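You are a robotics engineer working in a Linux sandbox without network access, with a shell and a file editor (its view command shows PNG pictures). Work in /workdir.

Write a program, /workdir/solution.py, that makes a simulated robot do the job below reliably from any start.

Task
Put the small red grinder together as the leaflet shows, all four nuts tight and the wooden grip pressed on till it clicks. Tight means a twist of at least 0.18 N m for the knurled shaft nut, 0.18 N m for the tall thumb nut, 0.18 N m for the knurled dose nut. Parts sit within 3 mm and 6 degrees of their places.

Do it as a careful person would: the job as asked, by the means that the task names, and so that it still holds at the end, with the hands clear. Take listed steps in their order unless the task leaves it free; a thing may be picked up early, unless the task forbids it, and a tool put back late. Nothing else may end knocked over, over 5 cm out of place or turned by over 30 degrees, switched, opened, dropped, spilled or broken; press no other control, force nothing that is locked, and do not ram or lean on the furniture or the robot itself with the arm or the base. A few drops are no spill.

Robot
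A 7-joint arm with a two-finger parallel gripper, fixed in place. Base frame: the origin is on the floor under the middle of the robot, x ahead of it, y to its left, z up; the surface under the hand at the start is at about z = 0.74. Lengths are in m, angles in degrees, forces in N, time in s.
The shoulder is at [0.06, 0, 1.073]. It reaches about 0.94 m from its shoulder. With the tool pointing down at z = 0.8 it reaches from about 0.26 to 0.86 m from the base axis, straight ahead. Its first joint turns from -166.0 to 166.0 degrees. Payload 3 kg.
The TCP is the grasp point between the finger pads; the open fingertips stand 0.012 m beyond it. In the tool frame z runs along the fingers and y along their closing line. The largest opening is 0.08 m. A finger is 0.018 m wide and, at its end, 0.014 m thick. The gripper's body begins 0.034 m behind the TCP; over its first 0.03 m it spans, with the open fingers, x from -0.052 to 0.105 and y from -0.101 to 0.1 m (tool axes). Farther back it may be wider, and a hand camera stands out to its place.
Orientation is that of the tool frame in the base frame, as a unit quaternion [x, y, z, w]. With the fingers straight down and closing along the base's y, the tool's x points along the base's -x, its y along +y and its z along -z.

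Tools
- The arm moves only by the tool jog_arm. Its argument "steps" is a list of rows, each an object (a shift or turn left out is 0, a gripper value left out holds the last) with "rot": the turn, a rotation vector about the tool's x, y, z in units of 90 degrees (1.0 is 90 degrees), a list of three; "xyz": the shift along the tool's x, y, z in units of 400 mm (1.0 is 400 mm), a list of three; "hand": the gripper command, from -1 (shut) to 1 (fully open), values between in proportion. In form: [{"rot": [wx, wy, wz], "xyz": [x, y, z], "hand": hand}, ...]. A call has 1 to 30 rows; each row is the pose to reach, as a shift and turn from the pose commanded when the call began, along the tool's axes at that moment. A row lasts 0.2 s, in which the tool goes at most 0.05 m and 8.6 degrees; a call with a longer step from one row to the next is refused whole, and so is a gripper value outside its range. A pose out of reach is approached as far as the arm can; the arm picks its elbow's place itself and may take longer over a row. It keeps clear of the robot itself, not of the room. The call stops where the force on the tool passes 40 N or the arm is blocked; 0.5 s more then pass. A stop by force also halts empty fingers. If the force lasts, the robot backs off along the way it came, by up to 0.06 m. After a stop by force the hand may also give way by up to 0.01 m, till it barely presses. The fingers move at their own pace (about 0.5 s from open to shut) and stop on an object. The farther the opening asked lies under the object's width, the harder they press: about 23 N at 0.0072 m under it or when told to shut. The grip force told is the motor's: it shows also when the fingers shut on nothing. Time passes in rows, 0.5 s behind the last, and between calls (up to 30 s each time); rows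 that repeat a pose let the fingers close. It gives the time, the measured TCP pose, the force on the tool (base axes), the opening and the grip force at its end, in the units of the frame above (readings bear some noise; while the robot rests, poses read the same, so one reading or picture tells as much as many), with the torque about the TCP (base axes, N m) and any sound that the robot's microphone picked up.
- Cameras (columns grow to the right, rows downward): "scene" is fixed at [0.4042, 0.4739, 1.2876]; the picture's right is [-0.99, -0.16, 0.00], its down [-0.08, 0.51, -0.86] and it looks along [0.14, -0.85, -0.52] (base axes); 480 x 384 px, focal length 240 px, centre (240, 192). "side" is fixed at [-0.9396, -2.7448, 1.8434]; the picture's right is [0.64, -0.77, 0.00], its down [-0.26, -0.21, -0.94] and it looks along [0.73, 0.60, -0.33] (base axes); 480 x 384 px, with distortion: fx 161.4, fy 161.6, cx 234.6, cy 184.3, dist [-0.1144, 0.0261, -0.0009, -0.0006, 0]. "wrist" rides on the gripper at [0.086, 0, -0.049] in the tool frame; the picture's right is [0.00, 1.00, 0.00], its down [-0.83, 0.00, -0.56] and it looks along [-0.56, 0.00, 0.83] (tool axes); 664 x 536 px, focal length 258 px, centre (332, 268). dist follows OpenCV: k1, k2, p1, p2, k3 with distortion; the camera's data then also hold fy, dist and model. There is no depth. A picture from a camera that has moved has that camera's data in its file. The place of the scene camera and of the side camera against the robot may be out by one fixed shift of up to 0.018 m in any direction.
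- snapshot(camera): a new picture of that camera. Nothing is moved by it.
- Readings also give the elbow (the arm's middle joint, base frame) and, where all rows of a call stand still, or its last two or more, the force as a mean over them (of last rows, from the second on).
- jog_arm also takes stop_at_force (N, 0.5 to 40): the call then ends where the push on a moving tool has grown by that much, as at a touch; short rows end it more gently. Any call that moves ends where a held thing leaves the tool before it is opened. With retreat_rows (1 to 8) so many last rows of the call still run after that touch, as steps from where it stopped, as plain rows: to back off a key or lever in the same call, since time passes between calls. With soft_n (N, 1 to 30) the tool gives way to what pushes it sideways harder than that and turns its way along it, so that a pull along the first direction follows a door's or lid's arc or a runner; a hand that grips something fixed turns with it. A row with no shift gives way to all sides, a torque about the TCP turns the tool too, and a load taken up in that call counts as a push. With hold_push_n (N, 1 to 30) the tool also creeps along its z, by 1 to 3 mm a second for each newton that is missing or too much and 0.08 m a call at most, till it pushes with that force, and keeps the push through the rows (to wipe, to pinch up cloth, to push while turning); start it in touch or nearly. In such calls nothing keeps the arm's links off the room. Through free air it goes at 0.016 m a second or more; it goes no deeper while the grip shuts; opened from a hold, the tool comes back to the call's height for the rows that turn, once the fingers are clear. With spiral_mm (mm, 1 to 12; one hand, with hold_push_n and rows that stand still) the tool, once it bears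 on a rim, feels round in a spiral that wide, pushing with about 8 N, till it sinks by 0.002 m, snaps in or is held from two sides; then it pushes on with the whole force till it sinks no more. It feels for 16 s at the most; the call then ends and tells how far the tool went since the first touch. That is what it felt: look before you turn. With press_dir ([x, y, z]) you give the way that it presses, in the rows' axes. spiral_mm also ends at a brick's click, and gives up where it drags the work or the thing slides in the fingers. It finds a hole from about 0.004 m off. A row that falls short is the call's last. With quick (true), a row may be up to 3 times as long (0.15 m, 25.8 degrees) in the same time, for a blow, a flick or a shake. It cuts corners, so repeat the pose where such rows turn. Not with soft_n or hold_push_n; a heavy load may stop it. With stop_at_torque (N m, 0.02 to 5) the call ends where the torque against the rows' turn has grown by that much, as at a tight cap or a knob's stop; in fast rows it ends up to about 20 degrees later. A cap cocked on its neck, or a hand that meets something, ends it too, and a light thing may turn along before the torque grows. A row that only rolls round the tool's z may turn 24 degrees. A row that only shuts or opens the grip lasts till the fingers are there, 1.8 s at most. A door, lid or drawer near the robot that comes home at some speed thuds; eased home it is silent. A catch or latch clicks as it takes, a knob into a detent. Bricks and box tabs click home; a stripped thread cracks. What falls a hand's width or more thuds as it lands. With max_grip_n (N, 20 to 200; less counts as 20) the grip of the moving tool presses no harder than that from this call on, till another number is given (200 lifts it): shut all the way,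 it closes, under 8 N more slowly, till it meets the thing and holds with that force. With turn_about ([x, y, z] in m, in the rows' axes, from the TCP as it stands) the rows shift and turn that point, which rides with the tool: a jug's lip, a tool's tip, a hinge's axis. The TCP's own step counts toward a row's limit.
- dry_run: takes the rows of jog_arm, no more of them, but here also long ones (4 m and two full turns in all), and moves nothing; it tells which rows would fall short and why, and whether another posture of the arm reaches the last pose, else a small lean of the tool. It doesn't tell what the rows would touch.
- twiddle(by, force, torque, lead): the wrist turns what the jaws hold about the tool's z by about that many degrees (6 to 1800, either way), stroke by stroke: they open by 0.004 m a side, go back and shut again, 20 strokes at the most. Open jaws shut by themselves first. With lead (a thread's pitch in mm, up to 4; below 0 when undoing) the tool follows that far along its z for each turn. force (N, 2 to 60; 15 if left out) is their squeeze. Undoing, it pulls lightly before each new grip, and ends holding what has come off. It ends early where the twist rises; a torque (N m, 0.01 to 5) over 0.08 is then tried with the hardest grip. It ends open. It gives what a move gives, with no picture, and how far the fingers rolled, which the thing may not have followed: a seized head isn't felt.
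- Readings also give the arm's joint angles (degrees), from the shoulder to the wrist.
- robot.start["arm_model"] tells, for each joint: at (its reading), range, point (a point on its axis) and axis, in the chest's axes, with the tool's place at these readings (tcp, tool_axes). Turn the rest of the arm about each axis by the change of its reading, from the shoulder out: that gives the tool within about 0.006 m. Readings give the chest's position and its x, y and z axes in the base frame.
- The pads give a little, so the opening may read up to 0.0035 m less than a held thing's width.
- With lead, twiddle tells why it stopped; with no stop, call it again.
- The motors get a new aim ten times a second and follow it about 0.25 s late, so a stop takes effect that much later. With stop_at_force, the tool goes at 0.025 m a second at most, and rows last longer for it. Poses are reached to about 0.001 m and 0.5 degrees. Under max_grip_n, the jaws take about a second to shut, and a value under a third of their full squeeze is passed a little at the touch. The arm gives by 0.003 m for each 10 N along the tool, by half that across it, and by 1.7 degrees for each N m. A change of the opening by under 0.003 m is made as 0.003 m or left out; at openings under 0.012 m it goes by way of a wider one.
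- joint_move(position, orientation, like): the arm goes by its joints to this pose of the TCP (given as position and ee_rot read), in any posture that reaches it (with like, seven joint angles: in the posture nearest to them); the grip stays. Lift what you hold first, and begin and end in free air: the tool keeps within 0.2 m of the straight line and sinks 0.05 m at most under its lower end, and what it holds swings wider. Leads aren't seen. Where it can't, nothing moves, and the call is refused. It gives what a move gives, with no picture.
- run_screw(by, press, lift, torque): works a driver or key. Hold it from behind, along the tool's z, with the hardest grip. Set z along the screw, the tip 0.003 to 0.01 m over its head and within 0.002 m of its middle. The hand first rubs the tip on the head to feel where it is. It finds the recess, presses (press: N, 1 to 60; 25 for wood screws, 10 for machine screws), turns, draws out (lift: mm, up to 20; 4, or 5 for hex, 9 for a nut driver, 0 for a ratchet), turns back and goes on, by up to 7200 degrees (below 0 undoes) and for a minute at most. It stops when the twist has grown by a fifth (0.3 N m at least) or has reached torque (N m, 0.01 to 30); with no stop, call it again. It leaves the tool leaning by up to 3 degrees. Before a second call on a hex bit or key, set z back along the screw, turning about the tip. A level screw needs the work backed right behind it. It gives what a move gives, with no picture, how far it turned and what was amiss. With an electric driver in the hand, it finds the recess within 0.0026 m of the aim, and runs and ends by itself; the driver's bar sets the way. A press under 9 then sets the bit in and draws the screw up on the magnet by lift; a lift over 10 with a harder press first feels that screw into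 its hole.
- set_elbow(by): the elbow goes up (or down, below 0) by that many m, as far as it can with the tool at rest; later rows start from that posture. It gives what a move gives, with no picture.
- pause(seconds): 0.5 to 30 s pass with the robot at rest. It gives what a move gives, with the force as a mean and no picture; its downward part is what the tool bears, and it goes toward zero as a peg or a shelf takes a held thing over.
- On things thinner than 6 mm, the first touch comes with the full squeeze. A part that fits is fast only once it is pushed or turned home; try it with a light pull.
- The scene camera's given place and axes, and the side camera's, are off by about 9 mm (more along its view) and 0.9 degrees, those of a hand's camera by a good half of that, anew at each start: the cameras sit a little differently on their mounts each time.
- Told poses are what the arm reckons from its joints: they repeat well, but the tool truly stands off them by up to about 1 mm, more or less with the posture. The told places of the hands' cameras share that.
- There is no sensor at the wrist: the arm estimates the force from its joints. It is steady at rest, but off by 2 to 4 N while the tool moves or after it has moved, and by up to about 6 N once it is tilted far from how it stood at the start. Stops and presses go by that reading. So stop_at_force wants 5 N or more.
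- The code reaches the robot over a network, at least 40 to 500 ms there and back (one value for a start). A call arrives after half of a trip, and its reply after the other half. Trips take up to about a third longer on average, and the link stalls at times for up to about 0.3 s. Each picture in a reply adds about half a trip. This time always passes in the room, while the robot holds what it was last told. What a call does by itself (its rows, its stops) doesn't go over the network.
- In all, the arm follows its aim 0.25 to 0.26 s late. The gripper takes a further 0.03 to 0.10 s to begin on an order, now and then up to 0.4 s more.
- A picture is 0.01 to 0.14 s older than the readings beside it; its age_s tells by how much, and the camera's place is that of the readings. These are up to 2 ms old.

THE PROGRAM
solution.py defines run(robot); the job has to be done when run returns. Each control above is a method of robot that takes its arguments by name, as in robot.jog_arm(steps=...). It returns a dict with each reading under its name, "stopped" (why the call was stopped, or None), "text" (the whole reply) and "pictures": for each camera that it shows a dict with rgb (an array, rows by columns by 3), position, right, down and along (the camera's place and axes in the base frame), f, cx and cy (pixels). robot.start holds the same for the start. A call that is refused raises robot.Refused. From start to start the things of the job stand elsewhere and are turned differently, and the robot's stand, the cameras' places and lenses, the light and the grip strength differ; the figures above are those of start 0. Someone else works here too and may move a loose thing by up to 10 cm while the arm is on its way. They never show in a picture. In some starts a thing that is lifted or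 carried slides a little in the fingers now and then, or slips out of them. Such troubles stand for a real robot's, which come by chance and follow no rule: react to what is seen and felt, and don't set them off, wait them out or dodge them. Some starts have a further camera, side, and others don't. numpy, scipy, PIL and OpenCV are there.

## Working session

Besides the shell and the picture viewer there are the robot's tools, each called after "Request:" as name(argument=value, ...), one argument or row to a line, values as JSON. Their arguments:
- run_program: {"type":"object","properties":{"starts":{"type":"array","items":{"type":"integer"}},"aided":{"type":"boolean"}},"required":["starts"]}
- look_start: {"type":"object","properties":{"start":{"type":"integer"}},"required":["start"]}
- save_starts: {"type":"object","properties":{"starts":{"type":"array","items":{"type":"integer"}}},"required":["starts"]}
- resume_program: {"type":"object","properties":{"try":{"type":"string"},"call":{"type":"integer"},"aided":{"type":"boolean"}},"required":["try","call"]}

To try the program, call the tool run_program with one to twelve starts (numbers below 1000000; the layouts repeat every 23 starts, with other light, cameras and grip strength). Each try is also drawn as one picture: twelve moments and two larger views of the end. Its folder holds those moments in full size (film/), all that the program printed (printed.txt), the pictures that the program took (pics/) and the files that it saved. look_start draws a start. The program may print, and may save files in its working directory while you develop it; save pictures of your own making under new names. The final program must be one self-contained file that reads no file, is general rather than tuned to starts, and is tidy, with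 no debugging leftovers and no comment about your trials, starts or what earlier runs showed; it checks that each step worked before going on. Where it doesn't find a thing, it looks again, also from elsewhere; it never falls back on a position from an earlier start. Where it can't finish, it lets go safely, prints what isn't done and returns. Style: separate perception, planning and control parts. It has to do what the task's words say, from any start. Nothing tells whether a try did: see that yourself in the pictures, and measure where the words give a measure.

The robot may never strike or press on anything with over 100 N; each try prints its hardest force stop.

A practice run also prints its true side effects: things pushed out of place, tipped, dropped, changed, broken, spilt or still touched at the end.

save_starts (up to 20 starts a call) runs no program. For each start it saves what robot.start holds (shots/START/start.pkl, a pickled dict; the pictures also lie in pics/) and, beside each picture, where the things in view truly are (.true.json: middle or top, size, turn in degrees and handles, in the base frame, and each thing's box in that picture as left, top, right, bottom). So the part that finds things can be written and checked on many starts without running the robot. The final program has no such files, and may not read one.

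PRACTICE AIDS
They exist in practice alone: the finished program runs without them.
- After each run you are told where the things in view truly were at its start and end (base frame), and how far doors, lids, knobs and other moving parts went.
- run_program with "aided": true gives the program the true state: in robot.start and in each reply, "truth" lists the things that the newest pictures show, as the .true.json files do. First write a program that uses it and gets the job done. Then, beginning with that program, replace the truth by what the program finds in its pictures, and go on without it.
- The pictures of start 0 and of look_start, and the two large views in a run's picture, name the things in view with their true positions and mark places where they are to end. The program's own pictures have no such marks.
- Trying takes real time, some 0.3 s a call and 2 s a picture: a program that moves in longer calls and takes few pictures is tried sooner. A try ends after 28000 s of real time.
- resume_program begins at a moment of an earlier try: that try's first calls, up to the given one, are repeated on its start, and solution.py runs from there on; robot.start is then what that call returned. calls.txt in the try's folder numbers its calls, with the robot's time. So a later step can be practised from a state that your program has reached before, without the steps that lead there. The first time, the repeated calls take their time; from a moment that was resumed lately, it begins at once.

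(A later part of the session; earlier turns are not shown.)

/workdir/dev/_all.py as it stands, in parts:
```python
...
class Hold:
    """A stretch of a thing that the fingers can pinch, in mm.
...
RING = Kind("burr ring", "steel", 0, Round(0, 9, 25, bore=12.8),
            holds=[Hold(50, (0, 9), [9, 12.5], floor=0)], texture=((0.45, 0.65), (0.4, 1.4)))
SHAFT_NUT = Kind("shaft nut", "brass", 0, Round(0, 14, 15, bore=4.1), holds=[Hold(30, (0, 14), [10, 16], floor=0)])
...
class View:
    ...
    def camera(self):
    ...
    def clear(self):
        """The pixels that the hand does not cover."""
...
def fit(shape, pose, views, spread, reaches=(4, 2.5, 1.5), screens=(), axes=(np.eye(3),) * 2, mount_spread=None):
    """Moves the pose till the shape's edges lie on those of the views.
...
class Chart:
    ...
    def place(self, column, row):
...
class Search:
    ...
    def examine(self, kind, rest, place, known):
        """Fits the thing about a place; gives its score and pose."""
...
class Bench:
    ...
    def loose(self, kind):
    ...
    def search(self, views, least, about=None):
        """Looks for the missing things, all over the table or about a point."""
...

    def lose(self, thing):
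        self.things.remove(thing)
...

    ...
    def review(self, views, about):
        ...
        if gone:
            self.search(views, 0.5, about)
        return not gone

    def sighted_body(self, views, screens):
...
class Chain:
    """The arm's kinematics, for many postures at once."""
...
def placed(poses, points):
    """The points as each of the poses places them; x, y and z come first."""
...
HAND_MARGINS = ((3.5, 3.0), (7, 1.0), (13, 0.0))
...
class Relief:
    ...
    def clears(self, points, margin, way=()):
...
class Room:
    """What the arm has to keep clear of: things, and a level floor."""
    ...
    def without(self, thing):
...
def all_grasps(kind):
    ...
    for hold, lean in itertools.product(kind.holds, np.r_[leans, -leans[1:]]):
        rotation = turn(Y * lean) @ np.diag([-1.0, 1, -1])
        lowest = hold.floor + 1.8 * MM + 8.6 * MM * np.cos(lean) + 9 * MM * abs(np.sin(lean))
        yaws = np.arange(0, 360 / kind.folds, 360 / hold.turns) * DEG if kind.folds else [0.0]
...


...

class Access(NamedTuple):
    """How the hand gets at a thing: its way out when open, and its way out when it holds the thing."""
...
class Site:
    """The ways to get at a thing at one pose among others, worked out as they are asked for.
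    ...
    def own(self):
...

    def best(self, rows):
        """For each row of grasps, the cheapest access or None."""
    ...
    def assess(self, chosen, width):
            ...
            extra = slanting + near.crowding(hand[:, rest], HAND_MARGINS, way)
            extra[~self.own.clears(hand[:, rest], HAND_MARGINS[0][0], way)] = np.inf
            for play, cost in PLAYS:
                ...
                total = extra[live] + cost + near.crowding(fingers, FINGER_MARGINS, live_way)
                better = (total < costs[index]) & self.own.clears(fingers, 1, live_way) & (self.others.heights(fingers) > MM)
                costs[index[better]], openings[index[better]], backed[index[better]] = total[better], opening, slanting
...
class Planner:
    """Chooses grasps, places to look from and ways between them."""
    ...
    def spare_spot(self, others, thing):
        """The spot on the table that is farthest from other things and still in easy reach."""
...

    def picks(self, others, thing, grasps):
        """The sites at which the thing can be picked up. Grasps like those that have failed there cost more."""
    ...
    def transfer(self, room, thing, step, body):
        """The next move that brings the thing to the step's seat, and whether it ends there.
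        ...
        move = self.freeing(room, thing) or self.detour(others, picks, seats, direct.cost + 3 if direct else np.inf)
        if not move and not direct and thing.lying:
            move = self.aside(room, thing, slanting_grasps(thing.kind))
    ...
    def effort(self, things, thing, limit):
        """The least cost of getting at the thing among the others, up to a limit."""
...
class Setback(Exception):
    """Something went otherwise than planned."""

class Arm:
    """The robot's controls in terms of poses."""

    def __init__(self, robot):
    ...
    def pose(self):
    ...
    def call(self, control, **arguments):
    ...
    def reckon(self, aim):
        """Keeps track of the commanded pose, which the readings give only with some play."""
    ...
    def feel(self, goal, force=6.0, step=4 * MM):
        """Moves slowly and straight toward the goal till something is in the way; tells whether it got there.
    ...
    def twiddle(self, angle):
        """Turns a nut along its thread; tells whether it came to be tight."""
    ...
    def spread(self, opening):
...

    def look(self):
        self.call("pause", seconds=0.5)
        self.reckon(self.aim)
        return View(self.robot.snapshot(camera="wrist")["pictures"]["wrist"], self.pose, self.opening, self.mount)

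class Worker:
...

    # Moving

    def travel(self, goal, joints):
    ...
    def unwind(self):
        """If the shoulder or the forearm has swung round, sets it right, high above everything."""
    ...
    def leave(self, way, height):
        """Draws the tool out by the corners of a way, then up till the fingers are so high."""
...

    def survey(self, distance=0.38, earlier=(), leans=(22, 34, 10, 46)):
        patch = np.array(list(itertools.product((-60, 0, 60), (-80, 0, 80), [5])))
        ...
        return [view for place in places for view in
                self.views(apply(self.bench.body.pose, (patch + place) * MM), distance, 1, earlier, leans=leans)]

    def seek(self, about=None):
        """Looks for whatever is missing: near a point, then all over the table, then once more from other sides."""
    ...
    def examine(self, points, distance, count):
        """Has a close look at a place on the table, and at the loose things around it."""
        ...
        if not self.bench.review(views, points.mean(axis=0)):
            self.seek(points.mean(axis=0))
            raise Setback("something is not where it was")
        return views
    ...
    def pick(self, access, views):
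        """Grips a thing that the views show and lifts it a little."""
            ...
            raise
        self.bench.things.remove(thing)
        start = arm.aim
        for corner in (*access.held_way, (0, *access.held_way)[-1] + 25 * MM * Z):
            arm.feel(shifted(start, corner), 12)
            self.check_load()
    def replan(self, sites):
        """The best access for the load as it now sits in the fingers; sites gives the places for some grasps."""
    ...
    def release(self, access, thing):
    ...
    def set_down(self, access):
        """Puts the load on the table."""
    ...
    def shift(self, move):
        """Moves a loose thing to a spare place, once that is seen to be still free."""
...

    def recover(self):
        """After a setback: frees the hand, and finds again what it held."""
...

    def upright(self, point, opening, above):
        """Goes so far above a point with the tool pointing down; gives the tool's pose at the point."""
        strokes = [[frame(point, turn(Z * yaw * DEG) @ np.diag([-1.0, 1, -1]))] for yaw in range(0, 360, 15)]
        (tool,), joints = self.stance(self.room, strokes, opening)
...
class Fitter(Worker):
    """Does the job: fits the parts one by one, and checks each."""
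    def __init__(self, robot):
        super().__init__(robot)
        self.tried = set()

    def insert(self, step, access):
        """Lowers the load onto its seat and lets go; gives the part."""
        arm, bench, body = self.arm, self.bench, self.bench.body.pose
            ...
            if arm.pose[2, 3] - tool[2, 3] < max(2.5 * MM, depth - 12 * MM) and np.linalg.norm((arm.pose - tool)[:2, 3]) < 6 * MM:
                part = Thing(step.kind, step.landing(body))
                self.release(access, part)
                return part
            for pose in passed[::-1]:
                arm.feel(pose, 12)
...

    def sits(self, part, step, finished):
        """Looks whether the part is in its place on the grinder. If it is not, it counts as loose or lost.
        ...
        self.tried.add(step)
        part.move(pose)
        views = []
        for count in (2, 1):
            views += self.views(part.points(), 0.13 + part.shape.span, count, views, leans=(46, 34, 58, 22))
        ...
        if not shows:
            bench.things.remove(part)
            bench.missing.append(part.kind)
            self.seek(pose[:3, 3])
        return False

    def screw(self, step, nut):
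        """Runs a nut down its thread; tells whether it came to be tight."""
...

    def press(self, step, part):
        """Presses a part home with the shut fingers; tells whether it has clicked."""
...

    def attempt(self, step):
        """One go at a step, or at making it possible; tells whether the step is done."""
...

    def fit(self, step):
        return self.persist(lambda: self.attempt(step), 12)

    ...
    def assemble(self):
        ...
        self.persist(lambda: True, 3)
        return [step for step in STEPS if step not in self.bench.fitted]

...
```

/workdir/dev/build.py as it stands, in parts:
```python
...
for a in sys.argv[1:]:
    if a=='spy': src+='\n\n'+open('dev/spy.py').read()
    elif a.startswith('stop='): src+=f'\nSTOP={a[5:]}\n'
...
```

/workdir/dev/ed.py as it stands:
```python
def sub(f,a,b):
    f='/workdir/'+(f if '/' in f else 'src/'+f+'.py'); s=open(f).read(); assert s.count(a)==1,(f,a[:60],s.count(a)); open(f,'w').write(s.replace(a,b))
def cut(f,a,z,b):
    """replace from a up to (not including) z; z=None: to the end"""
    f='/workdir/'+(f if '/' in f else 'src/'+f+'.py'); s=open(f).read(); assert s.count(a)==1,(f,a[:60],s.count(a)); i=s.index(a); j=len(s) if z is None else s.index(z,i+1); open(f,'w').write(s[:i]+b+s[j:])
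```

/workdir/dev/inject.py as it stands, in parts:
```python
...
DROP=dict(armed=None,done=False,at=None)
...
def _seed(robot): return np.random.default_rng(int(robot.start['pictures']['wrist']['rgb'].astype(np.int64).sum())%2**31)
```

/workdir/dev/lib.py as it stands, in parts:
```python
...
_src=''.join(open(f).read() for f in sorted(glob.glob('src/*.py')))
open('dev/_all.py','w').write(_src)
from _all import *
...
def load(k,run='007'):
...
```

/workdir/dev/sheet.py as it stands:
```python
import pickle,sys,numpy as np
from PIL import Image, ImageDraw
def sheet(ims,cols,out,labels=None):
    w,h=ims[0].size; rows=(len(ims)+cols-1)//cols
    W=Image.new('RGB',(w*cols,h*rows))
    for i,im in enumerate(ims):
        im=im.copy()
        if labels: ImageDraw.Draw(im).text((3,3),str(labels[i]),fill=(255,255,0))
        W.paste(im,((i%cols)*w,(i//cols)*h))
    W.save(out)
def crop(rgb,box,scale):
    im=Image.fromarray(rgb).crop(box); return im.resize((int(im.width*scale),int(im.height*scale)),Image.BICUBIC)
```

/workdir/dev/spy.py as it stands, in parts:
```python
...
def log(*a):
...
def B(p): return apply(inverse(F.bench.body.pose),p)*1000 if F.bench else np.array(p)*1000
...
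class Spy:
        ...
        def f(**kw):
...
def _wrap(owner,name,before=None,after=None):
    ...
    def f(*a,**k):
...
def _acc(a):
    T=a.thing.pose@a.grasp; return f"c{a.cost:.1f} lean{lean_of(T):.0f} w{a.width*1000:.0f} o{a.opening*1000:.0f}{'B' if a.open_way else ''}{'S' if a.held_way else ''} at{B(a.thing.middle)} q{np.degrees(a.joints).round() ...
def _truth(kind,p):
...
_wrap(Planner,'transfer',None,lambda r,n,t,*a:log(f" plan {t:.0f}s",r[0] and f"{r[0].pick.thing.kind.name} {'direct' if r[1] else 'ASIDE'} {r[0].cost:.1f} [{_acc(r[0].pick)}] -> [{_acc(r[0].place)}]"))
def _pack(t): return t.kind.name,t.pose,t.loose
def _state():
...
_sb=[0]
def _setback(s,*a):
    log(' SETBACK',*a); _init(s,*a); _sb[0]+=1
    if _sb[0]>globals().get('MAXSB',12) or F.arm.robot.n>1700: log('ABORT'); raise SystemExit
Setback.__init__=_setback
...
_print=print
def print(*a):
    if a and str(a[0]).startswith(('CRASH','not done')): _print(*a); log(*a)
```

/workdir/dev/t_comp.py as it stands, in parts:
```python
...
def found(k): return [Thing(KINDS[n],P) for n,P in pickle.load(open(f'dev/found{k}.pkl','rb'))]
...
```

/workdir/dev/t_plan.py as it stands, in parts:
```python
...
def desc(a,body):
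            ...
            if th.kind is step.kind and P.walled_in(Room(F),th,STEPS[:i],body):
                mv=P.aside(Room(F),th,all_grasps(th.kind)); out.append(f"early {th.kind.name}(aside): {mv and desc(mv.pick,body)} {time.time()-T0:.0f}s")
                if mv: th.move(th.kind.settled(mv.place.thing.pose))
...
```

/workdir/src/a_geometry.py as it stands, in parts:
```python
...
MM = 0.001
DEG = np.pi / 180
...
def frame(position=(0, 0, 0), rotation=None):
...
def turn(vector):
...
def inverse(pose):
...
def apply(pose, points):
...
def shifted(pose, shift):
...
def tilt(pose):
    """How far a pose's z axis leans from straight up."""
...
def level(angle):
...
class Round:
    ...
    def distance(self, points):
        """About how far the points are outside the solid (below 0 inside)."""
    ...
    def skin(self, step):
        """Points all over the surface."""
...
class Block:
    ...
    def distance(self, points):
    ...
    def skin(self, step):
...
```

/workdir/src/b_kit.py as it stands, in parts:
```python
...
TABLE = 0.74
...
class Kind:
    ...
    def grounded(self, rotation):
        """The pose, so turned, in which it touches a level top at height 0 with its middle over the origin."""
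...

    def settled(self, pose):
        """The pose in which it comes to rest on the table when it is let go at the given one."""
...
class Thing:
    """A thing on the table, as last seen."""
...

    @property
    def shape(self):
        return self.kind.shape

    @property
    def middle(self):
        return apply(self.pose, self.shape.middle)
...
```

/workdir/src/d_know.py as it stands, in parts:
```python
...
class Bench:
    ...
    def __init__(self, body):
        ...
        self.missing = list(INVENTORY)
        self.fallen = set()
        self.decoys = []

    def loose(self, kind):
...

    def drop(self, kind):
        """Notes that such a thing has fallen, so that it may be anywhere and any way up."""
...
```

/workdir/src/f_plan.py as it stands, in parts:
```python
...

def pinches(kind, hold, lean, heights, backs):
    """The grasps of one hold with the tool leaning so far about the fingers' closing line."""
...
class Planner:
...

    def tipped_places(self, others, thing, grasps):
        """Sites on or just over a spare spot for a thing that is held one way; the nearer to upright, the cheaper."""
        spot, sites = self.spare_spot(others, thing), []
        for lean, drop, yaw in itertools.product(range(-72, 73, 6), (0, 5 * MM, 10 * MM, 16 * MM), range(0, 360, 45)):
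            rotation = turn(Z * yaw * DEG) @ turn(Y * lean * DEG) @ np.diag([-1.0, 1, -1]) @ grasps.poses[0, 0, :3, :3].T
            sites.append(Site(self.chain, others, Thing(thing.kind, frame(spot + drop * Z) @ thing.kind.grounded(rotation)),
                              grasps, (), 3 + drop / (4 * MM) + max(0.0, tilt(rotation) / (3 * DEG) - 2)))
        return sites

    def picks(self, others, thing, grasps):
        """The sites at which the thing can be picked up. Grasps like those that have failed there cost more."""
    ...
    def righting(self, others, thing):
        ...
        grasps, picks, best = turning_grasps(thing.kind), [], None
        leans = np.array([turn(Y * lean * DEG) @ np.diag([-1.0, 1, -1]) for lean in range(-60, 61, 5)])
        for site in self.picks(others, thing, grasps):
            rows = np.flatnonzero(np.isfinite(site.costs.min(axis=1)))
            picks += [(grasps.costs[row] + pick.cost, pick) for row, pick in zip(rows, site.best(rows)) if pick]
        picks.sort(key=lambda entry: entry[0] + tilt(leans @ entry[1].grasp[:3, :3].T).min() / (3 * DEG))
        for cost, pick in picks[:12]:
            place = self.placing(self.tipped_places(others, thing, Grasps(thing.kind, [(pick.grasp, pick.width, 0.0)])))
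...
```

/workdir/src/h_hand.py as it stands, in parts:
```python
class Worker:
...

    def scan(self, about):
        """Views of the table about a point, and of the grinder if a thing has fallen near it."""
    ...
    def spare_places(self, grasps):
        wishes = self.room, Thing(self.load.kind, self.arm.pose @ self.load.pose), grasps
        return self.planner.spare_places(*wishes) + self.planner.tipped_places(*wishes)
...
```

```bash
cd /workdir && sed -i 's/all_grasps/fitting_grasps/' dev/t_plan.py && cat > dev/t_right.py <<'E'
from t_plan import *
def topple(kind,pose):
    P=kind.shape.skin(2*MM)-kind.centre; R=pose[:3,:3]; h=lambda R:-(P@R[2]).min()
    steps=[turn(level(a)*1.5*DEG) for a in np.arange(0,360,15)*DEG]
    for _ in range(300):
        n=min((s@R for s in steps),key=h)
        if h(n)>h(R)-1e-6: break
        R=n
    return frame(np.r_[apply(pose,kind.shape.middle)[:2],TABLE])@kind.grounded(R)
CASES=[(CARRIER,180,0),(CARRIER,150,0),(RING,180,0),(SHAFT_NUT,90,0),(HOUSING,90,10),(HOUSING,180,0),(STAR,180,0),(STAR,160,20),(STAR,90,0),(PLATE,180,0),(PLATE,140,0),(SWEEPER,180,0),(SWEEPER,90,0),(DOSE_NUT,90,0),(GLASS,90,0),(GLASS,90,100),(HOPPER,60,0),(HOPPER,90,0),(GUARD,70,0),(GUARD,120,0),(SMALL_LID,150,0),(THUMB_NUT,180,0),(GRIP,180,0)]
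if __name__=='__main__':
  k=int(sys.argv[1]); rng=np.random.default_rng(k)
  for c in (map(int,sys.argv[2:]) if sys.argv[2:] else range(len(CASES))):
    kind,tl,spin=CASES[c]
    d=pickle.load(open(f'runs/007_start{k}/shots.pkl','rb')); body=d['body']; F=found(k); P=Planner(Chain(d['start']))
    for t in F: t.loose=bool(t.kind.holds)
    for step in STEPS:
        th=next(t for t in F if t.kind is step.kind and t.loose)
        if step.kind is kind: break
        th.move(body@step.seat); th.loose=False
    spot=P.spare_spot(Room(F).without(th),th)
    th.move(topple(kind,frame(spot,turn(Z*rng.uniform(0,6.28))@turn(Y*tl*DEG)@turn(Z*spin*DEG)))); out=f'{c} {kind.name}'
    for n in range(5):
        th.move(max(th.versions(),key=lambda v:v.pose[2,2]).pose)
        t0=time.time(); mv,direct=P.transfer(Room(F),th,step,body); out+=f' | {tilt(th.pose)/DEG:.0f}: '
        if mv is None: out+='NONE'; break
        out+=f"{mv.cost:.0f}[{desc(mv.pick,body)} w{mv.pick.width*1000:.0f}>{desc(mv.place,body).split()[1]} t{tilt(mv.place.thing.pose)/DEG:.0f} z{(mv.place.thing.low[2]-TABLE)*1000:.0f}] {time.time()-t0:.0f}s"
        if direct: break
        p=mv.place.thing; min(F,key=lambda t:np.linalg.norm(t.middle-mv.pick.thing.middle)).move(topple(p.kind,p.pose))
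    print(out,flush=True)
E
(timeout 560 python3 dev/t_right.py 0 $(seq 0 10) > /tmp/r1.txt 2>&1 &) ; timeout 560 python3 dev/t_right.py 0 $(seq 11 22) > /tmp/r2.txt 2>&1; sleep 5; cat /tmp/r1.txt /tmp/r2.txt
```

```text
0 burr carrier | 180: 40[c2.1 lean42 o6 w51>lean36 t102 z-0] 8s | 180: 40[c2.1 lean42 o6 w51>lean42 t96 z0] 4s | 180: 40[c2.1 lean42 o6 w51>lean36 t102 z-0] 4s | 180: 40[c2.1 lean42 o6 w51>lean42 t96 z0] 3s | 180: 40[c2.1 lean42 o6 w51>lean42 t96 z0] 4s
1 burr carrier | 180: 40[c2.1 lean42 o6 w51>lean42 t96 z0] 4s | 180: 40[c2.1 lean42 o6 w51>lean42 t96 z0] 4s | 180: 40[c2.1 lean42 o6 w51>lean36 t102 z-0] 4s | 180: 40[c2.1 lean42 o6 w51>lean42 t96 z0] 3s | 180: 40[c2.1 lean42 o6 w51>lean36 t102 z-0] 4s
11 sweeper | 180: 38[c2.2 lean42 o7 w22>lean42 t96 z0] 10s | 180: 38[c2.2 lean42 o7 w22>lean42 t96 z0] 5s | 180: 39[c2.3 lean42 o7 w22>lean42 t96 z0] 7s | 90: NONE
12 sweeper | 90: 20[c0.3 lean6 o6 w68>lean48 t36 z5] 3s | 0: 2[c0.3 lean15 o7 w22>lean15 t0 z134] 1s
13 dose nut | 90: 12[c1.6 lean36 o7 w28>lean30 t24 z0] 6s | 0: 0[c0.0 lean5 o7 w28>lean5 t0 z153] 0s
Traceback (most recent call last):
  File "/workdir/dev/t_right.py", line 25, in <module>
    t0=time.time(); mv,direct=P.transfer(Room(F),th,step,body); out+=f' | {tilt(th.pose)/DEG:.0f}: '
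                              ~~~~~~~~~~^^^^^^^^^^^^^^^^^^^^^^
  File "/workdir/dev/_all.py", line 1815, in transfer
    move = self.aside(room, thing, slanting_grasps(thing.kind))
                                   ~~~~~~~~~~~~~~~^^^^^^^^^^^^
  File "/workdir/dev/_all.py", line 1602, in slanting_grasps
    ends = np.array([strip[side * strip[:, 1] > (side * strip[:, 1]).max() - 0.4 * MM].mean(axis=0) for side in (-1, 1)])
                                                ~~~~~~~~~~~~~~~~~~~~~~~~^^
ValueError: zero-size array to reduction operation maximum which has no identity
```

```bash
cd /workdir && pkill -f t_right; python3 - <<'E'
import sys; sys.path.insert(0,'dev')
from ed import *
sub('b_kit','''    def settled(self, pose):''','''    def tips_to(self, rotations):
        """For a full circle of rotations, the tilt at which it comes to rest when it is let go at each."""
        heights = -((self.shape.skin(2 * MM) - self.centre) @ rotations[:, 2].T).min(axis=0)
        here = every = np.arange(len(rotations))
        for _ in every:
            around = (here[:, None] + [0, -1, 1]) % len(every)
            here = around[every, heights[around].argmin(axis=1)]
        return tilt(rotations[here])

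    def settled(self, pose):''')
cut('f_plan','    def tipped_places','    def picks(','''    def tipped_places(self, others, thing, grasps):
        """Sites on or just over a spare spot for a thing that is held one way; the more upright it ends, the cheaper."""
        spot, sites = self.spare_spot(others, thing), []
        for (rotation, cost), drop, yaw in itertools.product(
                releases(thing.kind, grasps.poses[0, 0]), (0, 5 * MM, 10 * MM, 16 * MM), range(0, 360, 45)):
            pose = frame(spot + drop * Z, turn(Z * yaw * DEG)) @ thing.kind.grounded(rotation)
            sites.append(Site(self.chain, others, Thing(thing.kind, pose), grasps, (), 3 + drop / (4 * MM) + cost))
        return sites

''')
sub('f_plan','''class Access(NamedTuple):''','''def releases(kind, grasp):
    """The rotations at which a thing so gripped may be let go over the table, and the cost of how it will then lie."""
    leans = np.arange(-180, 180, 6)
    rotations = np.array([leaning(lean * DEG) for lean in leans]) @ grasp[:3, :3].T
    rests = kind.tips_to(rotations)
    costs = (rests + np.roll(rests, 1) + np.roll(rests, -1)) / (12 * DEG) + tilt(rotations) / (6 * DEG)
    return [(rotation, cost) for lean, rotation, cost in zip(leans, rotations, costs) if -55 < lean < 70]


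class Access(NamedTuple):''')
sub('f_plan','''def pinches(kind''','''def leaning(lean):
    """The tool's rotation when it points down, but for a lean about its closing line that raises the camera."""
    return turn(Y * lean) @ np.diag([-1.0, 1, -1])


def pinches(kind''')
sub('f_plan','''    rotation = turn(Y * lean) @ np.diag([-1.0, 1, -1])
    yaws''','''    rotation = leaning(lean)
    yaws''')
sub('h_hand','turn(Z * yaw * DEG) @ np.diag([-1.0, 1, -1])','turn(Z * yaw * DEG) @ leaning(0)')
sub('f_plan','''        leans = np.array([turn(Y * lean * DEG) @ np.diag([-1.0, 1, -1]) for lean in range(-60, 61, 5)])
''','')
sub('f_plan','''        picks.sort(key=lambda entry: entry[0] + tilt(leans @ entry[1].grasp[:3, :3].T).min() / (3 * DEG))
''','''        picks.sort(key=lambda entry: entry[0] + min(cost for _, cost in releases(thing.kind, entry[1].grasp)))
''')
sub('f_plan','if not move and not direct and thing.lying:','if not move and not direct and thing.lying and thing.kind.rolls:')
E
(timeout 560 python3 dev/t_right.py 0 0 $(seq 2 10) > /tmp/r1.txt 2>&1 &) ; timeout 560 python3 dev/t_right.py 0 $(seq 11 22) > /tmp/r2.txt 2>&1; while pgrep -f t_right.py >/dev/null; do sleep 2; done; cat /tmp/r1.txt /tmp/r2.txt | sed 's/lean/l/g' | cut -c1-260
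```

```text
0 burr carrier | 180: 42[c1.2 l30 o6 w51>l66 t84 z5] 7s | 90: 8[c3.6 l45 o7 w24>l45 t0 z145] 0s
2 burr ring | 180: 59[c0.5 l18 o6 w50>l66 t96 z10] 7s | 90: 13[c3.6 l45 o6 w50>l45 t0 z153] 1s
3 shaft nut | 90: 5[c1.1 l30 o6 w30>l60 t0 z169] 0s
4 burr housing | 90: 7[c2.8 l39 o7 w54>l53 t0 z147] 1s
5 burr housing | 180: 23[c2.1 l42 o4 w72>l60 t78 z0] 25s | 0: 0[c0.0 l0 o7 w54>l0 t0 z147] 0s
6 doser star | 180: 38[c3.5 l48 o7 w3>l54 t78 z0] 8s | 90: 8[c6.1 l60 o7 w22>l30 t0 z0] 3s | 0: 5[c0.1 l10 o7 w22>l10 t0 z100] 1s
7 doser star | 179: 38[c3.2 l48 o7 w3>l54 t78 z0] 6s | 90: 8[c6.1 l60 o7 w22>l30 t0 z0] 3s | 0: 5[c0.1 l10 o7 w22>l10 t0 z100] 1s
8 doser star | 90: 8[c3.7 l39 o7B w22>l52 t0 z0] 2s | 0: 5[c0.1 l10 o7 w22>l10 t0 z100] 1s
9 dose plate | 180: 59[c1.1 l30 o7 w58>l66 t84 z5] 6s | 180: 57[c1.2 l30 o7 w58>l66 t84 z5] 5s | 180: 59[c1.1 l30 o7 w58>l66 t84 z5] 6s | 180: 57[c1.2 l30 o7 w58>l66 t84 z5] 5s | 180: 59[c1.1 l30 o7 w58>l66 t84 z5] 6s
10 dose plate | 180: 59[c1.1 l30 o7 w58>l66 t84 z5] 6s | 180: 57[c1.2 l30 o7 w58>l66 t84 z5] 4s | 180: 59[c1.1 l30 o7 w58>l66 t84 z5] 6s | 180: 57[c1.2 l30 o7 w58>l66 t84 z5] 5s | 180: 59[c1.1 l30 o7 w58>l66 t84 z5] 6s
Traceback (most recent call last):
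  File "/workdir/dev/t_right.py", line 1, in <module>
    from t_plan import *
  File "/workdir/dev/t_plan.py", line 1, in <module>
    from t_comp import *
  File "/workdir/dev/t_comp.py", line 1, in <module>
    from truth import *
  File "/workdir/dev/truth.py", line 8, in <module>
    KN={'burr carrier':CARRIER,'burr ring':RING,'coil spring':SPRING,'burr housing':HOUSING,'amber hopper':HOPPER,'finger guard':GUARD,'large hopper lid':LARGE_LID,'doser star':STAR,'dose plate':PLATE,'doser sweeper':SWEEPER,'doser glass':GLASS,'small doser li
                       ^^^^^^^
NameError: name 'CARRIER' is not defined
```

```bash
cd /workdir && python3 - <<'E'
import sys; sys.path.insert(0,'dev')
from ed import *
sub('dev/lib.py',"open('dev/_all.py','w').write(_src)","if open('dev/_all.py').read()!=_src: open(f'/tmp/_all{os.getpid()}','w').write(_src); os.system(f'cp /tmp/_all{os.getpid()} dev/_t{os.getpid()}; mv dev/_t{os.getpid()} dev/_all.py')")
sub('f_plan','if -55 < lean < 70]','if -55 < lean < 75]')
sub('b_kit','Hold(50, (0, 9), [9, 12.5], floor=0)','Hold(50, (0, 9), [9, 12.5, 14], floor=0)')
E
(timeout 560 python3 dev/t_right.py 0 0 2 9 11 12 13 > /tmp/r1.txt 2>&1 &) ; timeout 560 python3 dev/t_right.py 0 $(seq 14 22) > /tmp/r2.txt 2>&1; while pgrep -f "dev/t_right.py" >/dev/null; do sleep 2; done; cat /tmp/r1.txt /tmp/r2.txt | sed 's/lean/l/g' | cut -c1-200
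```

```text
0 burr carrier | 180: 37[c1.2 l30 o6 w51>l72 t78 z10] 8s | 0: 2[c0.0 l0 o7 w24>l0 t0 z145] 1s
2 burr ring | 180: 44[c1.2 l30 o6 w50>l66 t84 z16] 8s | 90: 12[c3.1 l46 o6 w50>l45 t0 z153] 2s
9 dose plate | 180: 46[c1.1 l30 o7 w58>l72 t78 z16] 7s | 0: 2[c0.3 l15 o7 w22>l15 t0 z120] 0s
11 sweeper | 180: 45[c1.2 l30 o7 w22>l72 t78 z10] 8s | 90: NONE
12 sweeper | 90: 13[c1.5 l36 o6 w68>l24 t30 z0] 4s | 0: 2[c0.3 l15 o7 w22>l15 t0 z134] 0s
13 dose nut | 90: 7[c2.3 l30 o7 w28>l60 t0 z153] 0s
14 doser glass | 90: NONE
15 doser glass | 90: NONE
16 hopper | 59: 2[c1.1 l30 o7 w3>l30 t0 z184] 1s
17 hopper | 59: 3[c1.1 l31 o7 w3>l30 t0 z184] 1s
18 finger guard | 75: 10[c1.0 l30 o7 w14>l45 t0 z212] 1s
19 finger guard | 125: 14[c3.0 l41 o7B w14>l54 t30 z0] 6s | 0: 0[c0.0 l0 o7 w14>l0 t0 z198] 0s
20 small lid | 151: NONE
21 thumb nut | 180: 7[c4.4 l60 o7 w16>l30 t90 z0] 2s | 78: 4[c1.7 l39 o7 w26>l40 t0 z180] 0s
22 wooden grip | 180: 6[c2.3 l45 o7 w18>l20 t115 z0] 2s | 84: 6[c0.6 l24 o7 w24>l60 t0 z94] 0s
```

```bash
cd /workdir && python3 - <<'E'
import sys; sys.path.insert(0,'dev')
from ed import *
sub('f_plan','''    def best(self, rows):''','''    def passes(self, points, margin, way):
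        """Whether each set of points gets past the thing itself: by a straight way, if there is one, and then up."""
        free = self.own.clears(points + np.float32(way[0]).T[..., None] if way else points, margin)
        for share in (0, 0.15, 0.35, 0.6) if way else ():
            local = apply(inverse(self.thing.pose), points.transpose(1, 2, 0) + share * way[0][:, None])
            near = np.linalg.norm(local - self.thing.shape.middle, axis=2) < self.thing.shape.span + margin * MM
            free[np.nonzero(near)[0][self.thing.shape.distance(local[near]) < 0.6 * margin * MM]] = False
        return free

    def best(self, rows):''')
sub('f_plan','extra[~self.own.clears(hand[:, rest], HAND_MARGINS[0][0], way)] = np.inf','extra[~self.passes(hand[:, rest], HAND_MARGINS[0][0], way)] = np.inf')
sub('f_plan','self.own.clears(fingers, 1, live_way)','self.passes(fingers, 1, live_way)')
E
python3 - <<'E'
import sys; sys.path.insert(0,'dev')
from lib import *
for K in (GLASS,HOPPER):
    g=turning_grasps(K); print(len(g.costs),np.unique(np.round(180-tilt(g.poses[:,0])/DEG)))
E
(timeout 560 python3 dev/t_right.py 0 14 > /tmp/r1.txt 2>&1 &) ; timeout 560 python3 dev/t_right.py 0 15 > /tmp/r2.txt 2>&1; while pgrep -f "dev/t_right.py" >/dev/null; do sleep 2; done; cat /tmp/r1.txt /tmp/r2.txt | sed 's/lean/l/g' | cut -c1-200
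```

```text
4840 [  0.   6.  12.  18.  24.  72.  78.  84.  90.  96. 102. 108. 156. 162. 168. 174. 180.]
128 [  0.   6.  12.  18.  24.  30. 150. 156. 162. 168. 174. 180.]
14 doser glass | 90: 10[c6.9 l70 o7B w4>l20 t0 z100] 1s
15 doser glass | 90: 8[c6.9 l72 o7B w4>l20 t0 z0] 4s | 0: 1[c0.0 l5 o7 w4>l5 t0 z100] 1s
```

```bash
cd /workdir && python3 - <<'E'
import sys; sys.path.insert(0,'dev')
from ed import *
sub('d_know','''        self.fallen = set()
''','''        self.fallen = set()
        self.clue = None
''')
cut('d_know','    def drop(self','    def lose','''    def drop(self, thing):
        """Notes that a thing has fallen from its pose, so that it may be anywhere and any way up."""
        self.things = [other for other in self.things if other is not thing]
        self.missing.append(thing.kind)
        self.fallen.add(thing.kind)
        self.clue = thing.middle

''')
sub('d_know','''            self.search(views, 0.5, about)
        return not gone''','''            self.search(views, 0.5, about)
            self.clue = about
        return not gone''')
cut('h_hand','    def seek(self','    def scan(','''    def seek(self):
        """Looks for whatever is missing: where it was lost, then all over the table, then once more from other sides."""
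        bench, views = self.bench, []
        rounds = [(bench.clue, lambda: self.scan(bench.clue), 0.5)] * (bench.clue is not None)
        rounds += [(None, lambda: self.survey(0.3), 0.42), (None, lambda: self.survey(0.3, (46, 34, 58, 22)), 0.33)]
        for about, look, least in rounds:
            wanted = [kind for kind in bench.missing if kind not in self.given_up]
            if not wanted:
                break
            bench.surveyed = bench.fallen.isdisjoint(wanted)
            try:
                views = look() + views[:10]
            finally:
                bench.surveyed = True
            bench.search(views[:10], 0.5, about)
            for kind in wanted:
                if kind.holds and kind in bench.missing:
                    self.rummage(kind, views, least)
        bench.search(views, 0.3)
        bench.clue, self.given_up = None, list(bench.missing)

''')
sub('h_hand','def survey(self, distance=0.38, earlier=(), leans=(22, 34, 10, 46)):','def survey(self, distance=0.38, leans=(22, 34, 10, 46)):')
sub('h_hand','distance, 1, earlier, leans=leans)]','distance, leans=leans)]')
sub('h_hand','''            self.seek(points.mean(axis=0))
            raise''','''            raise''')
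sub('h_hand','''            self.bench.things.remove(thing)
            self.bench.drop(thing.kind)
            self.seek(thing.middle)
''','''            self.bench.drop(thing)
''')
cut('h_hand','    def recover(self','    def upright','''    def holding(self):
        """Whether the load is still between the fingers, once they have had time to close."""
        if self.load:
            self.arm.rest()
        return bool(self.load) and self.arm.opening > 0.7 * MM

    def recover(self):
        """After a setback: frees the hand, and finds again what has been lost."""
        if self.holding():
            try:
                self.load.opening = self.arm.opening
                self.set_down(self.replan(self.spare_places))
            except Setback as setback:
                print(setback)
                self.put_down_blindly()
        if self.load:
            self.bench.drop(self.carried)
            self.load = None
        self.unwind()
        if self.bench and self.bench.clue is not None:
            self.seek()

    def put_down_blindly(self):
        """Lowers whatever is in the fingers onto a spare spot till it touches, and lets go."""
        arm = self.arm
        if self.holding():
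            spot = self.planner.spare_spot(self.room, self.carried)
            tool = self.upright(spot + 15 * MM * Z, arm.opening, 2 * self.load.shape.span)
            arm.feel(tool, 5, 2 * MM)
            arm.spread(arm.opening + 14 * MM)
            self.leave((), TABLE + 0.12)

''')
sub('h_hand','wishes = self.room, Thing(self.load.kind, self.arm.pose @ self.load.pose), grasps','wishes = self.room, self.carried, grasps')
sub('h_hand','''    # Moving
''','''    @property
    def carried(self):
        return Thing(self.load.kind, self.arm.pose @ self.load.pose)

    # Moving
''')
sub('g_arm','''    def look(self):
        self.call("pause", seconds=0.5)
        self.reckon(self.aim)
''','''    def rest(self):
        self.call("pause", seconds=0.5)
        self.reckon(self.aim)

    def look(self):
        self.rest()
''')
sub('i_job','''        self.tried = set()
''','''        self.placed = {}
        self.begun = set()
        self.tried = set()
''')
sub('i_job','"""Lowers the load onto its seat and lets go; gives the part."""','"""Lowers the load onto its seat, and lets go of it there."""')
sub('i_job','''                part = Thing(step.kind, step.landing(body))
                self.release(access, part)
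                return part
''','''                return self.leave_on_seat(step, access)
''')
sub('i_job','''    def sits(self''','''    def leave_on_seat(self, step, access):
        self.placed[step] = Thing(step.kind, step.landing(self.bench.body.pose))
        self.release(access, self.placed[step])

    def sits(self''')
sub('i_job','''            bench.things.remove(part)
            bench.drop(part.kind)
            self.seek(pose[:3, 3])
''','''            bench.drop(part)
''')
cut('i_job','    def screw(self','    def press','''    def grasp_nut(self, nut):
        """Lowers the open fingers about a nut; tells whether they got there."""
        opening = 2 * nut.shape.high[0] + 12 * MM
        self.arm.spread(opening)
        return self.arm.feel(self.upright(nut.pose[:3, 3] + (nut.shape.high[2] + 3.5 * MM) * Z, opening, 25 * MM))

    def screw(self, step, nut):
        """Runs a nut down its thread; tells whether it came to be tight."""
        arm, tight, rest = self.arm, False, (nut.pose - self.bench.body.pose @ step.seat)[2, 3]
        if self.grasp_nut(nut):
            start = arm.pose[2, 3]
            for _ in range(5):
                if not tight and start - arm.pose[2, 3] < rest + 2 * MM:
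                    tight = arm.twiddle(1800)
            nut.move(shifted(nut.pose, -np.clip(start - arm.pose[2, 3], 0, rest) * Z))
        self.leave((), nut.high[2] + 27 * MM)
        return tight

    def unscrew(self, nut):
        """Undoes a nut that has stuck on its thread."""
        if self.grasp_nut(nut):
            self.arm.twiddle(-1800)
            self.arm.spread(2 * nut.shape.high[0] + 12 * MM)
        self.leave((), nut.high[2] + 27 * MM)

''')
cut('i_job','    def attempt(self','    def fit(self','''    def deliver(self, step):
        """Brings a step's part to its seat, or does what has to be done first; tells whether it is there."""
        bench, body = self.bench, self.bench.body.pose
        if not bench.loose(step.kind):
            self.given_up = []
            self.seek()
        if not bench.loose(step.kind):
            raise Impasse(f"the {step.kind.name} is not to be seen")
        thing = min(bench.loose(step.kind), key=lambda thing: self.planner.effort(bench.things, thing, 12))
        views = self.examine(thing.points(), 0.17 + thing.shape.span, 2)
        move, direct = self.planner.transfer(self.room, thing, step, body)
        if move is None:
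            bench.drop(thing)
            raise Impasse(f"the hand cannot get at the {step.kind.name}")
        if not direct:
            self.shift(move)
            return False
        self.pick(move.pick, views)
        self.arm.sounds.clear()
        try:
            self.insert(step, move.place)
        except Setback:
            if not self.load or self.holding() or np.linalg.norm((self.carried.pose - step.landing(body))[:2, 3]) > 15 * MM:
                raise
            print(f"the {step.kind.name} has slipped over its seat")
            self.leave_on_seat(step, move.place)
        return True

    def attempt(self, step):
        """Carries a step on from where it was left off; tells whether it is done."""
        if step not in self.placed and not self.deliver(step):
            return False
        part = self.placed[step]
        good = step in self.begun or self.sits(part, step, not step.finish)
        if good and step.finish:
            self.begun.add(step)
            home = any(getattr(self, step.finish)(step, part) for _ in range(3))
            good = self.sits(part, step, True) and home
            self.begun.remove(step)
            if step.finish == "screw" and part.loose and part in self.bench.things:
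                self.unscrew(part)
        del self.placed[step]
        if not good:
            part.loose = True
            raise Setback(f"the {step.kind.name} does not sit right")
        self.bench.fitted[step] = part
        return True

    def persist(self, task, tries):
        """Repeats a task till it tells that it is done, recovering from each setback."""
        while tries > 0:
            try:
                self.recover()
                if task():
                    return True
                tries -= 1
            except (Setback, ValueError, IndexError, cv2.error) as setback:
                print(setback)
                tries -= 6 if isinstance(setback, Impasse) else 1
        return False

''')
sub('i_job','self.attempt(step), 12)','self.attempt(step), 18)')
sub('g_arm','''

class Arm:''','''

class Impasse(Setback):
    """A setback that trying again will hardly overcome."""


class Arm:''')
# dev
sub('dev/spy.py',"def print(*a):\n","def print(*a):\n    if a and isinstance(a[0],Exception) and not isinstance(a[0],Setback): _print('ERROR',a[0]); log('ERROR',traceback.format_exc())\n")
sub('dev/spy.py',"def _pack(t)","""_wrap(Rummage,'suspects',None,lambda r,n,t,R:log(f" suspects {R.kind.name} {t:.0f}s",[f"{B(x.middle).round().astype(int)}t{tilt(x.pose)/DEG:.0f}" for x in r]))
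_wrap(Rummage,'match',None,lambda r,n,t,R,p:log(f" match s{r[0]:.2f}",r[1] is not None and (B(apply(r[1],R.kind.shape.middle)),f"t{tilt(r[1])/DEG:.0f}",_truth(R.kind,apply(r[1],R.kind.shape.middle)))) if len(R.views)<=3 and r[0]>0.15 else None)
def _pack(t)""")
sub('dev/spy.py',"at{B(a.thing.middle)} q","t{tilt(a.thing.pose)/DEG:.0f} at{B(a.thing.middle)} q")
sub('dev/spy.py',"F.arm.robot.n>1700","F.arm.robot.n>2200")
E
cat > dev/trip.py <<'E'
# ---- dev only: drops some parts once each on the way to the grinder, and lets the program recover ----
_T={}; _fit1=Fitter.fit; _ins=Fitter.insert
def _tripfit(f,step):
    i=STEPS.index(step)
    if not _T:
        rng=_T['rng']=_seed(f.arm.robot); k=int(rng.choice(K0S)); _T['steps']=[j for j in range(k,k+NDROP) if j<19 and j not in (4,7)]; log('TRIP',_T['steps'])
    if i>max(_T['steps']): raise SystemExit
    _T['now']=i in _T['steps']; _sb[0]=0
    r=_fit1(f,step)
    if i in _T['steps']: log('RESULT',i,step.kind.name,r)
    return r
def _tripins(f,step,access):
    if _T['now']: _T['now']=False; DROP['armed']=(access.thing.middle,_T['rng'].uniform(0.008,0.16)+0.15*(step.kind is TRAY))
    try: return _ins(f,step,access)
    finally: DROP['armed']=None
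Fitter.fit=_tripfit; Fitter.insert=_tripins
K0S=[0,0,2,5,8,8,10,12,14]; NDROP=4
E
python3 dev/build.py spy dev/inject.py dev/trip.py; cat dev/lg.sh dev/sb.sh; (timeout 570 python3 dev/t_plan.py 0 3 6 > /tmp/r1.txt 2>&1 &) ; timeout 570 python3 dev/t_plan.py 2 9 5 > /tmp/r2.txt 2>&1;  while pgrep -f "dev/t_plan.py" >/dev/null; do sleep 2; done; cat /tmp/r1.txt /tmp/r2.txt
```

```text
2816 lines
#!/bin/bash
# lg.sh RUN [from [to [v]]]
f=/workdir/runs/$1/log.txt; a=${2:--1}; b=${3:-99}
awk -v a=$a -v b=$b -v v="$4" 'BEGIN{s=-1} /^== step/{s=$3} s>=a && s<=b { if (v=="v" || $0 !~ /^  #/ || $0 ~ /stopped|REFUSED|twid|sound|spiral|click/) print }' $f | grep -v ' snap$' | sed -e 's/  */ /g' -e 's/\[ /[/g' -e 's/ \]/]/g' -e 's/: the force on the tool changed by as much.*/ (force)/' -e 's/jog_//' | cut -c1-${W:-260}
#!/bin/bash
for d in /workdir/runs/$1_start*; do echo "--- $(basename $d)"; awk '/^== step/{s=$3" "$4" "$5} /SETBACK|ABORT|CRASH|Error|not done/{k=s":"$0; if(k!=p){if(n>1)print "     x"n; print "  "k; n=0} n++; p=k} /SLID/{ if ($0 ~ /d\[ *-?[2-9]| [2-9]\.[0-9]*\] r/) print "  "s":"$0} END{if(n>1)print "     x"n}' $d/log.txt | sed 's/  */ /g; s/(call//' | cut -c1-170; done
0
  80s
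  spring: 10.8 [c2.4 lean24 o7|c6.5 lean68 o7 dz0] 1s
  hopper(aside): 0.0 [c0.0 lean1 o7|c0.0 lean0 o7 dz-0] 5s
  spring(aside): 6.8 [c5.4 lean11 o7|c0.1 lean8 o7 dz-0] 21s
  thumb nut(aside): 8.0 [c4.7 lean40 o6|c1.8 lean40 o6 dz-0] 7s
3
  58s
  hopper(aside): 0.0 [c0.0 lean0 o7|c0.0 lean0 o7 dz-0] 5s
  thumb nut(aside): 0.2 [c0.2 lean2 o7|c0.0 lean0 o7 dz-0] 10s
6
  30s
  early large lid(aside): c6.4 lean5 o7 11s
  thumb nut(aside): 11.3 [c10.2 lean24 o7|c0.6 lean23 o7 dz-0] 4s
  thumb nut(aside): 5.8 [c2.3 lean45 o7|c2.1 lean20 o7 dz-0] 3s
2
  29s
  thumb nut(aside): 7.4 [c4.3 lean60 o7|c1.6 lean30 o7 dz-0] 3s
9
  46s
  thumb nut(aside): 3.2 [c2.6 lean11 o7|c0.1 lean8 o7 dz-0] 6s
  thumb nut: 9.8 [c2.6 lean15 o7|c6.7 lean75 o7 dz0] 1s
  sweeper(aside): 10.1 [c7.2 lean40 o7|c2.8 lean40 o7 dz-0] 4s
  wooden grip: 9.5 [c1.1 lean10 o7|c7.9 lean75 o7 dz0] 1s
5
  41s
  thumb nut(aside): 3.7 [c0.9 lean19 o7|c0.3 lean15 o7 dz-0] 7s
  wooden grip(aside): 1.7 [c0.2 lean7 o7|c0.0 lean0 o7 dz-0] 5s
```

```bash
cd /workdir && python3 - <<'E'
import sys; sys.path.insert(0,'dev')
from ed import *
cut('i_job','''        part = self.placed[step]
        good =''','    def persist','''        part = self.placed[step]
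        good = step in self.begun or self.sits(part, step, not step.finish)
        if good and step.finish:
            self.begun.add(step)
            if any(getattr(self, step.finish)(step, part) for _ in range(3)):
                self.home.add(step)
            good = self.sits(part, step, True)
            self.begun.remove(step)
            if not good and step.finish == "screw" and part in self.bench.things:
                self.unscrew(part)
        del self.placed[step]
        if not good:
            self.home.discard(step)
            raise Setback(f"the {step.kind.name} does not sit right")
        self.bench.fitted[step] = part
        return True

''')
sub('i_job','''        self.begun = set()
''','''        self.begun = set()
        self.home = set()
''')
sub('i_job','''        part.move(pose)
        views = []
''','''        part.move(pose)
        part.loose, views = False, []
''')
sub('i_job','return [step for step in STEPS if step not in self.bench.fitted]','return [step for step in STEPS if step not in self.bench.fitted or step.finish and step not in self.home]')
E
python3 dev/build.py spy dev/inject.py dev/trip.py
```

```text
2818 lines
```

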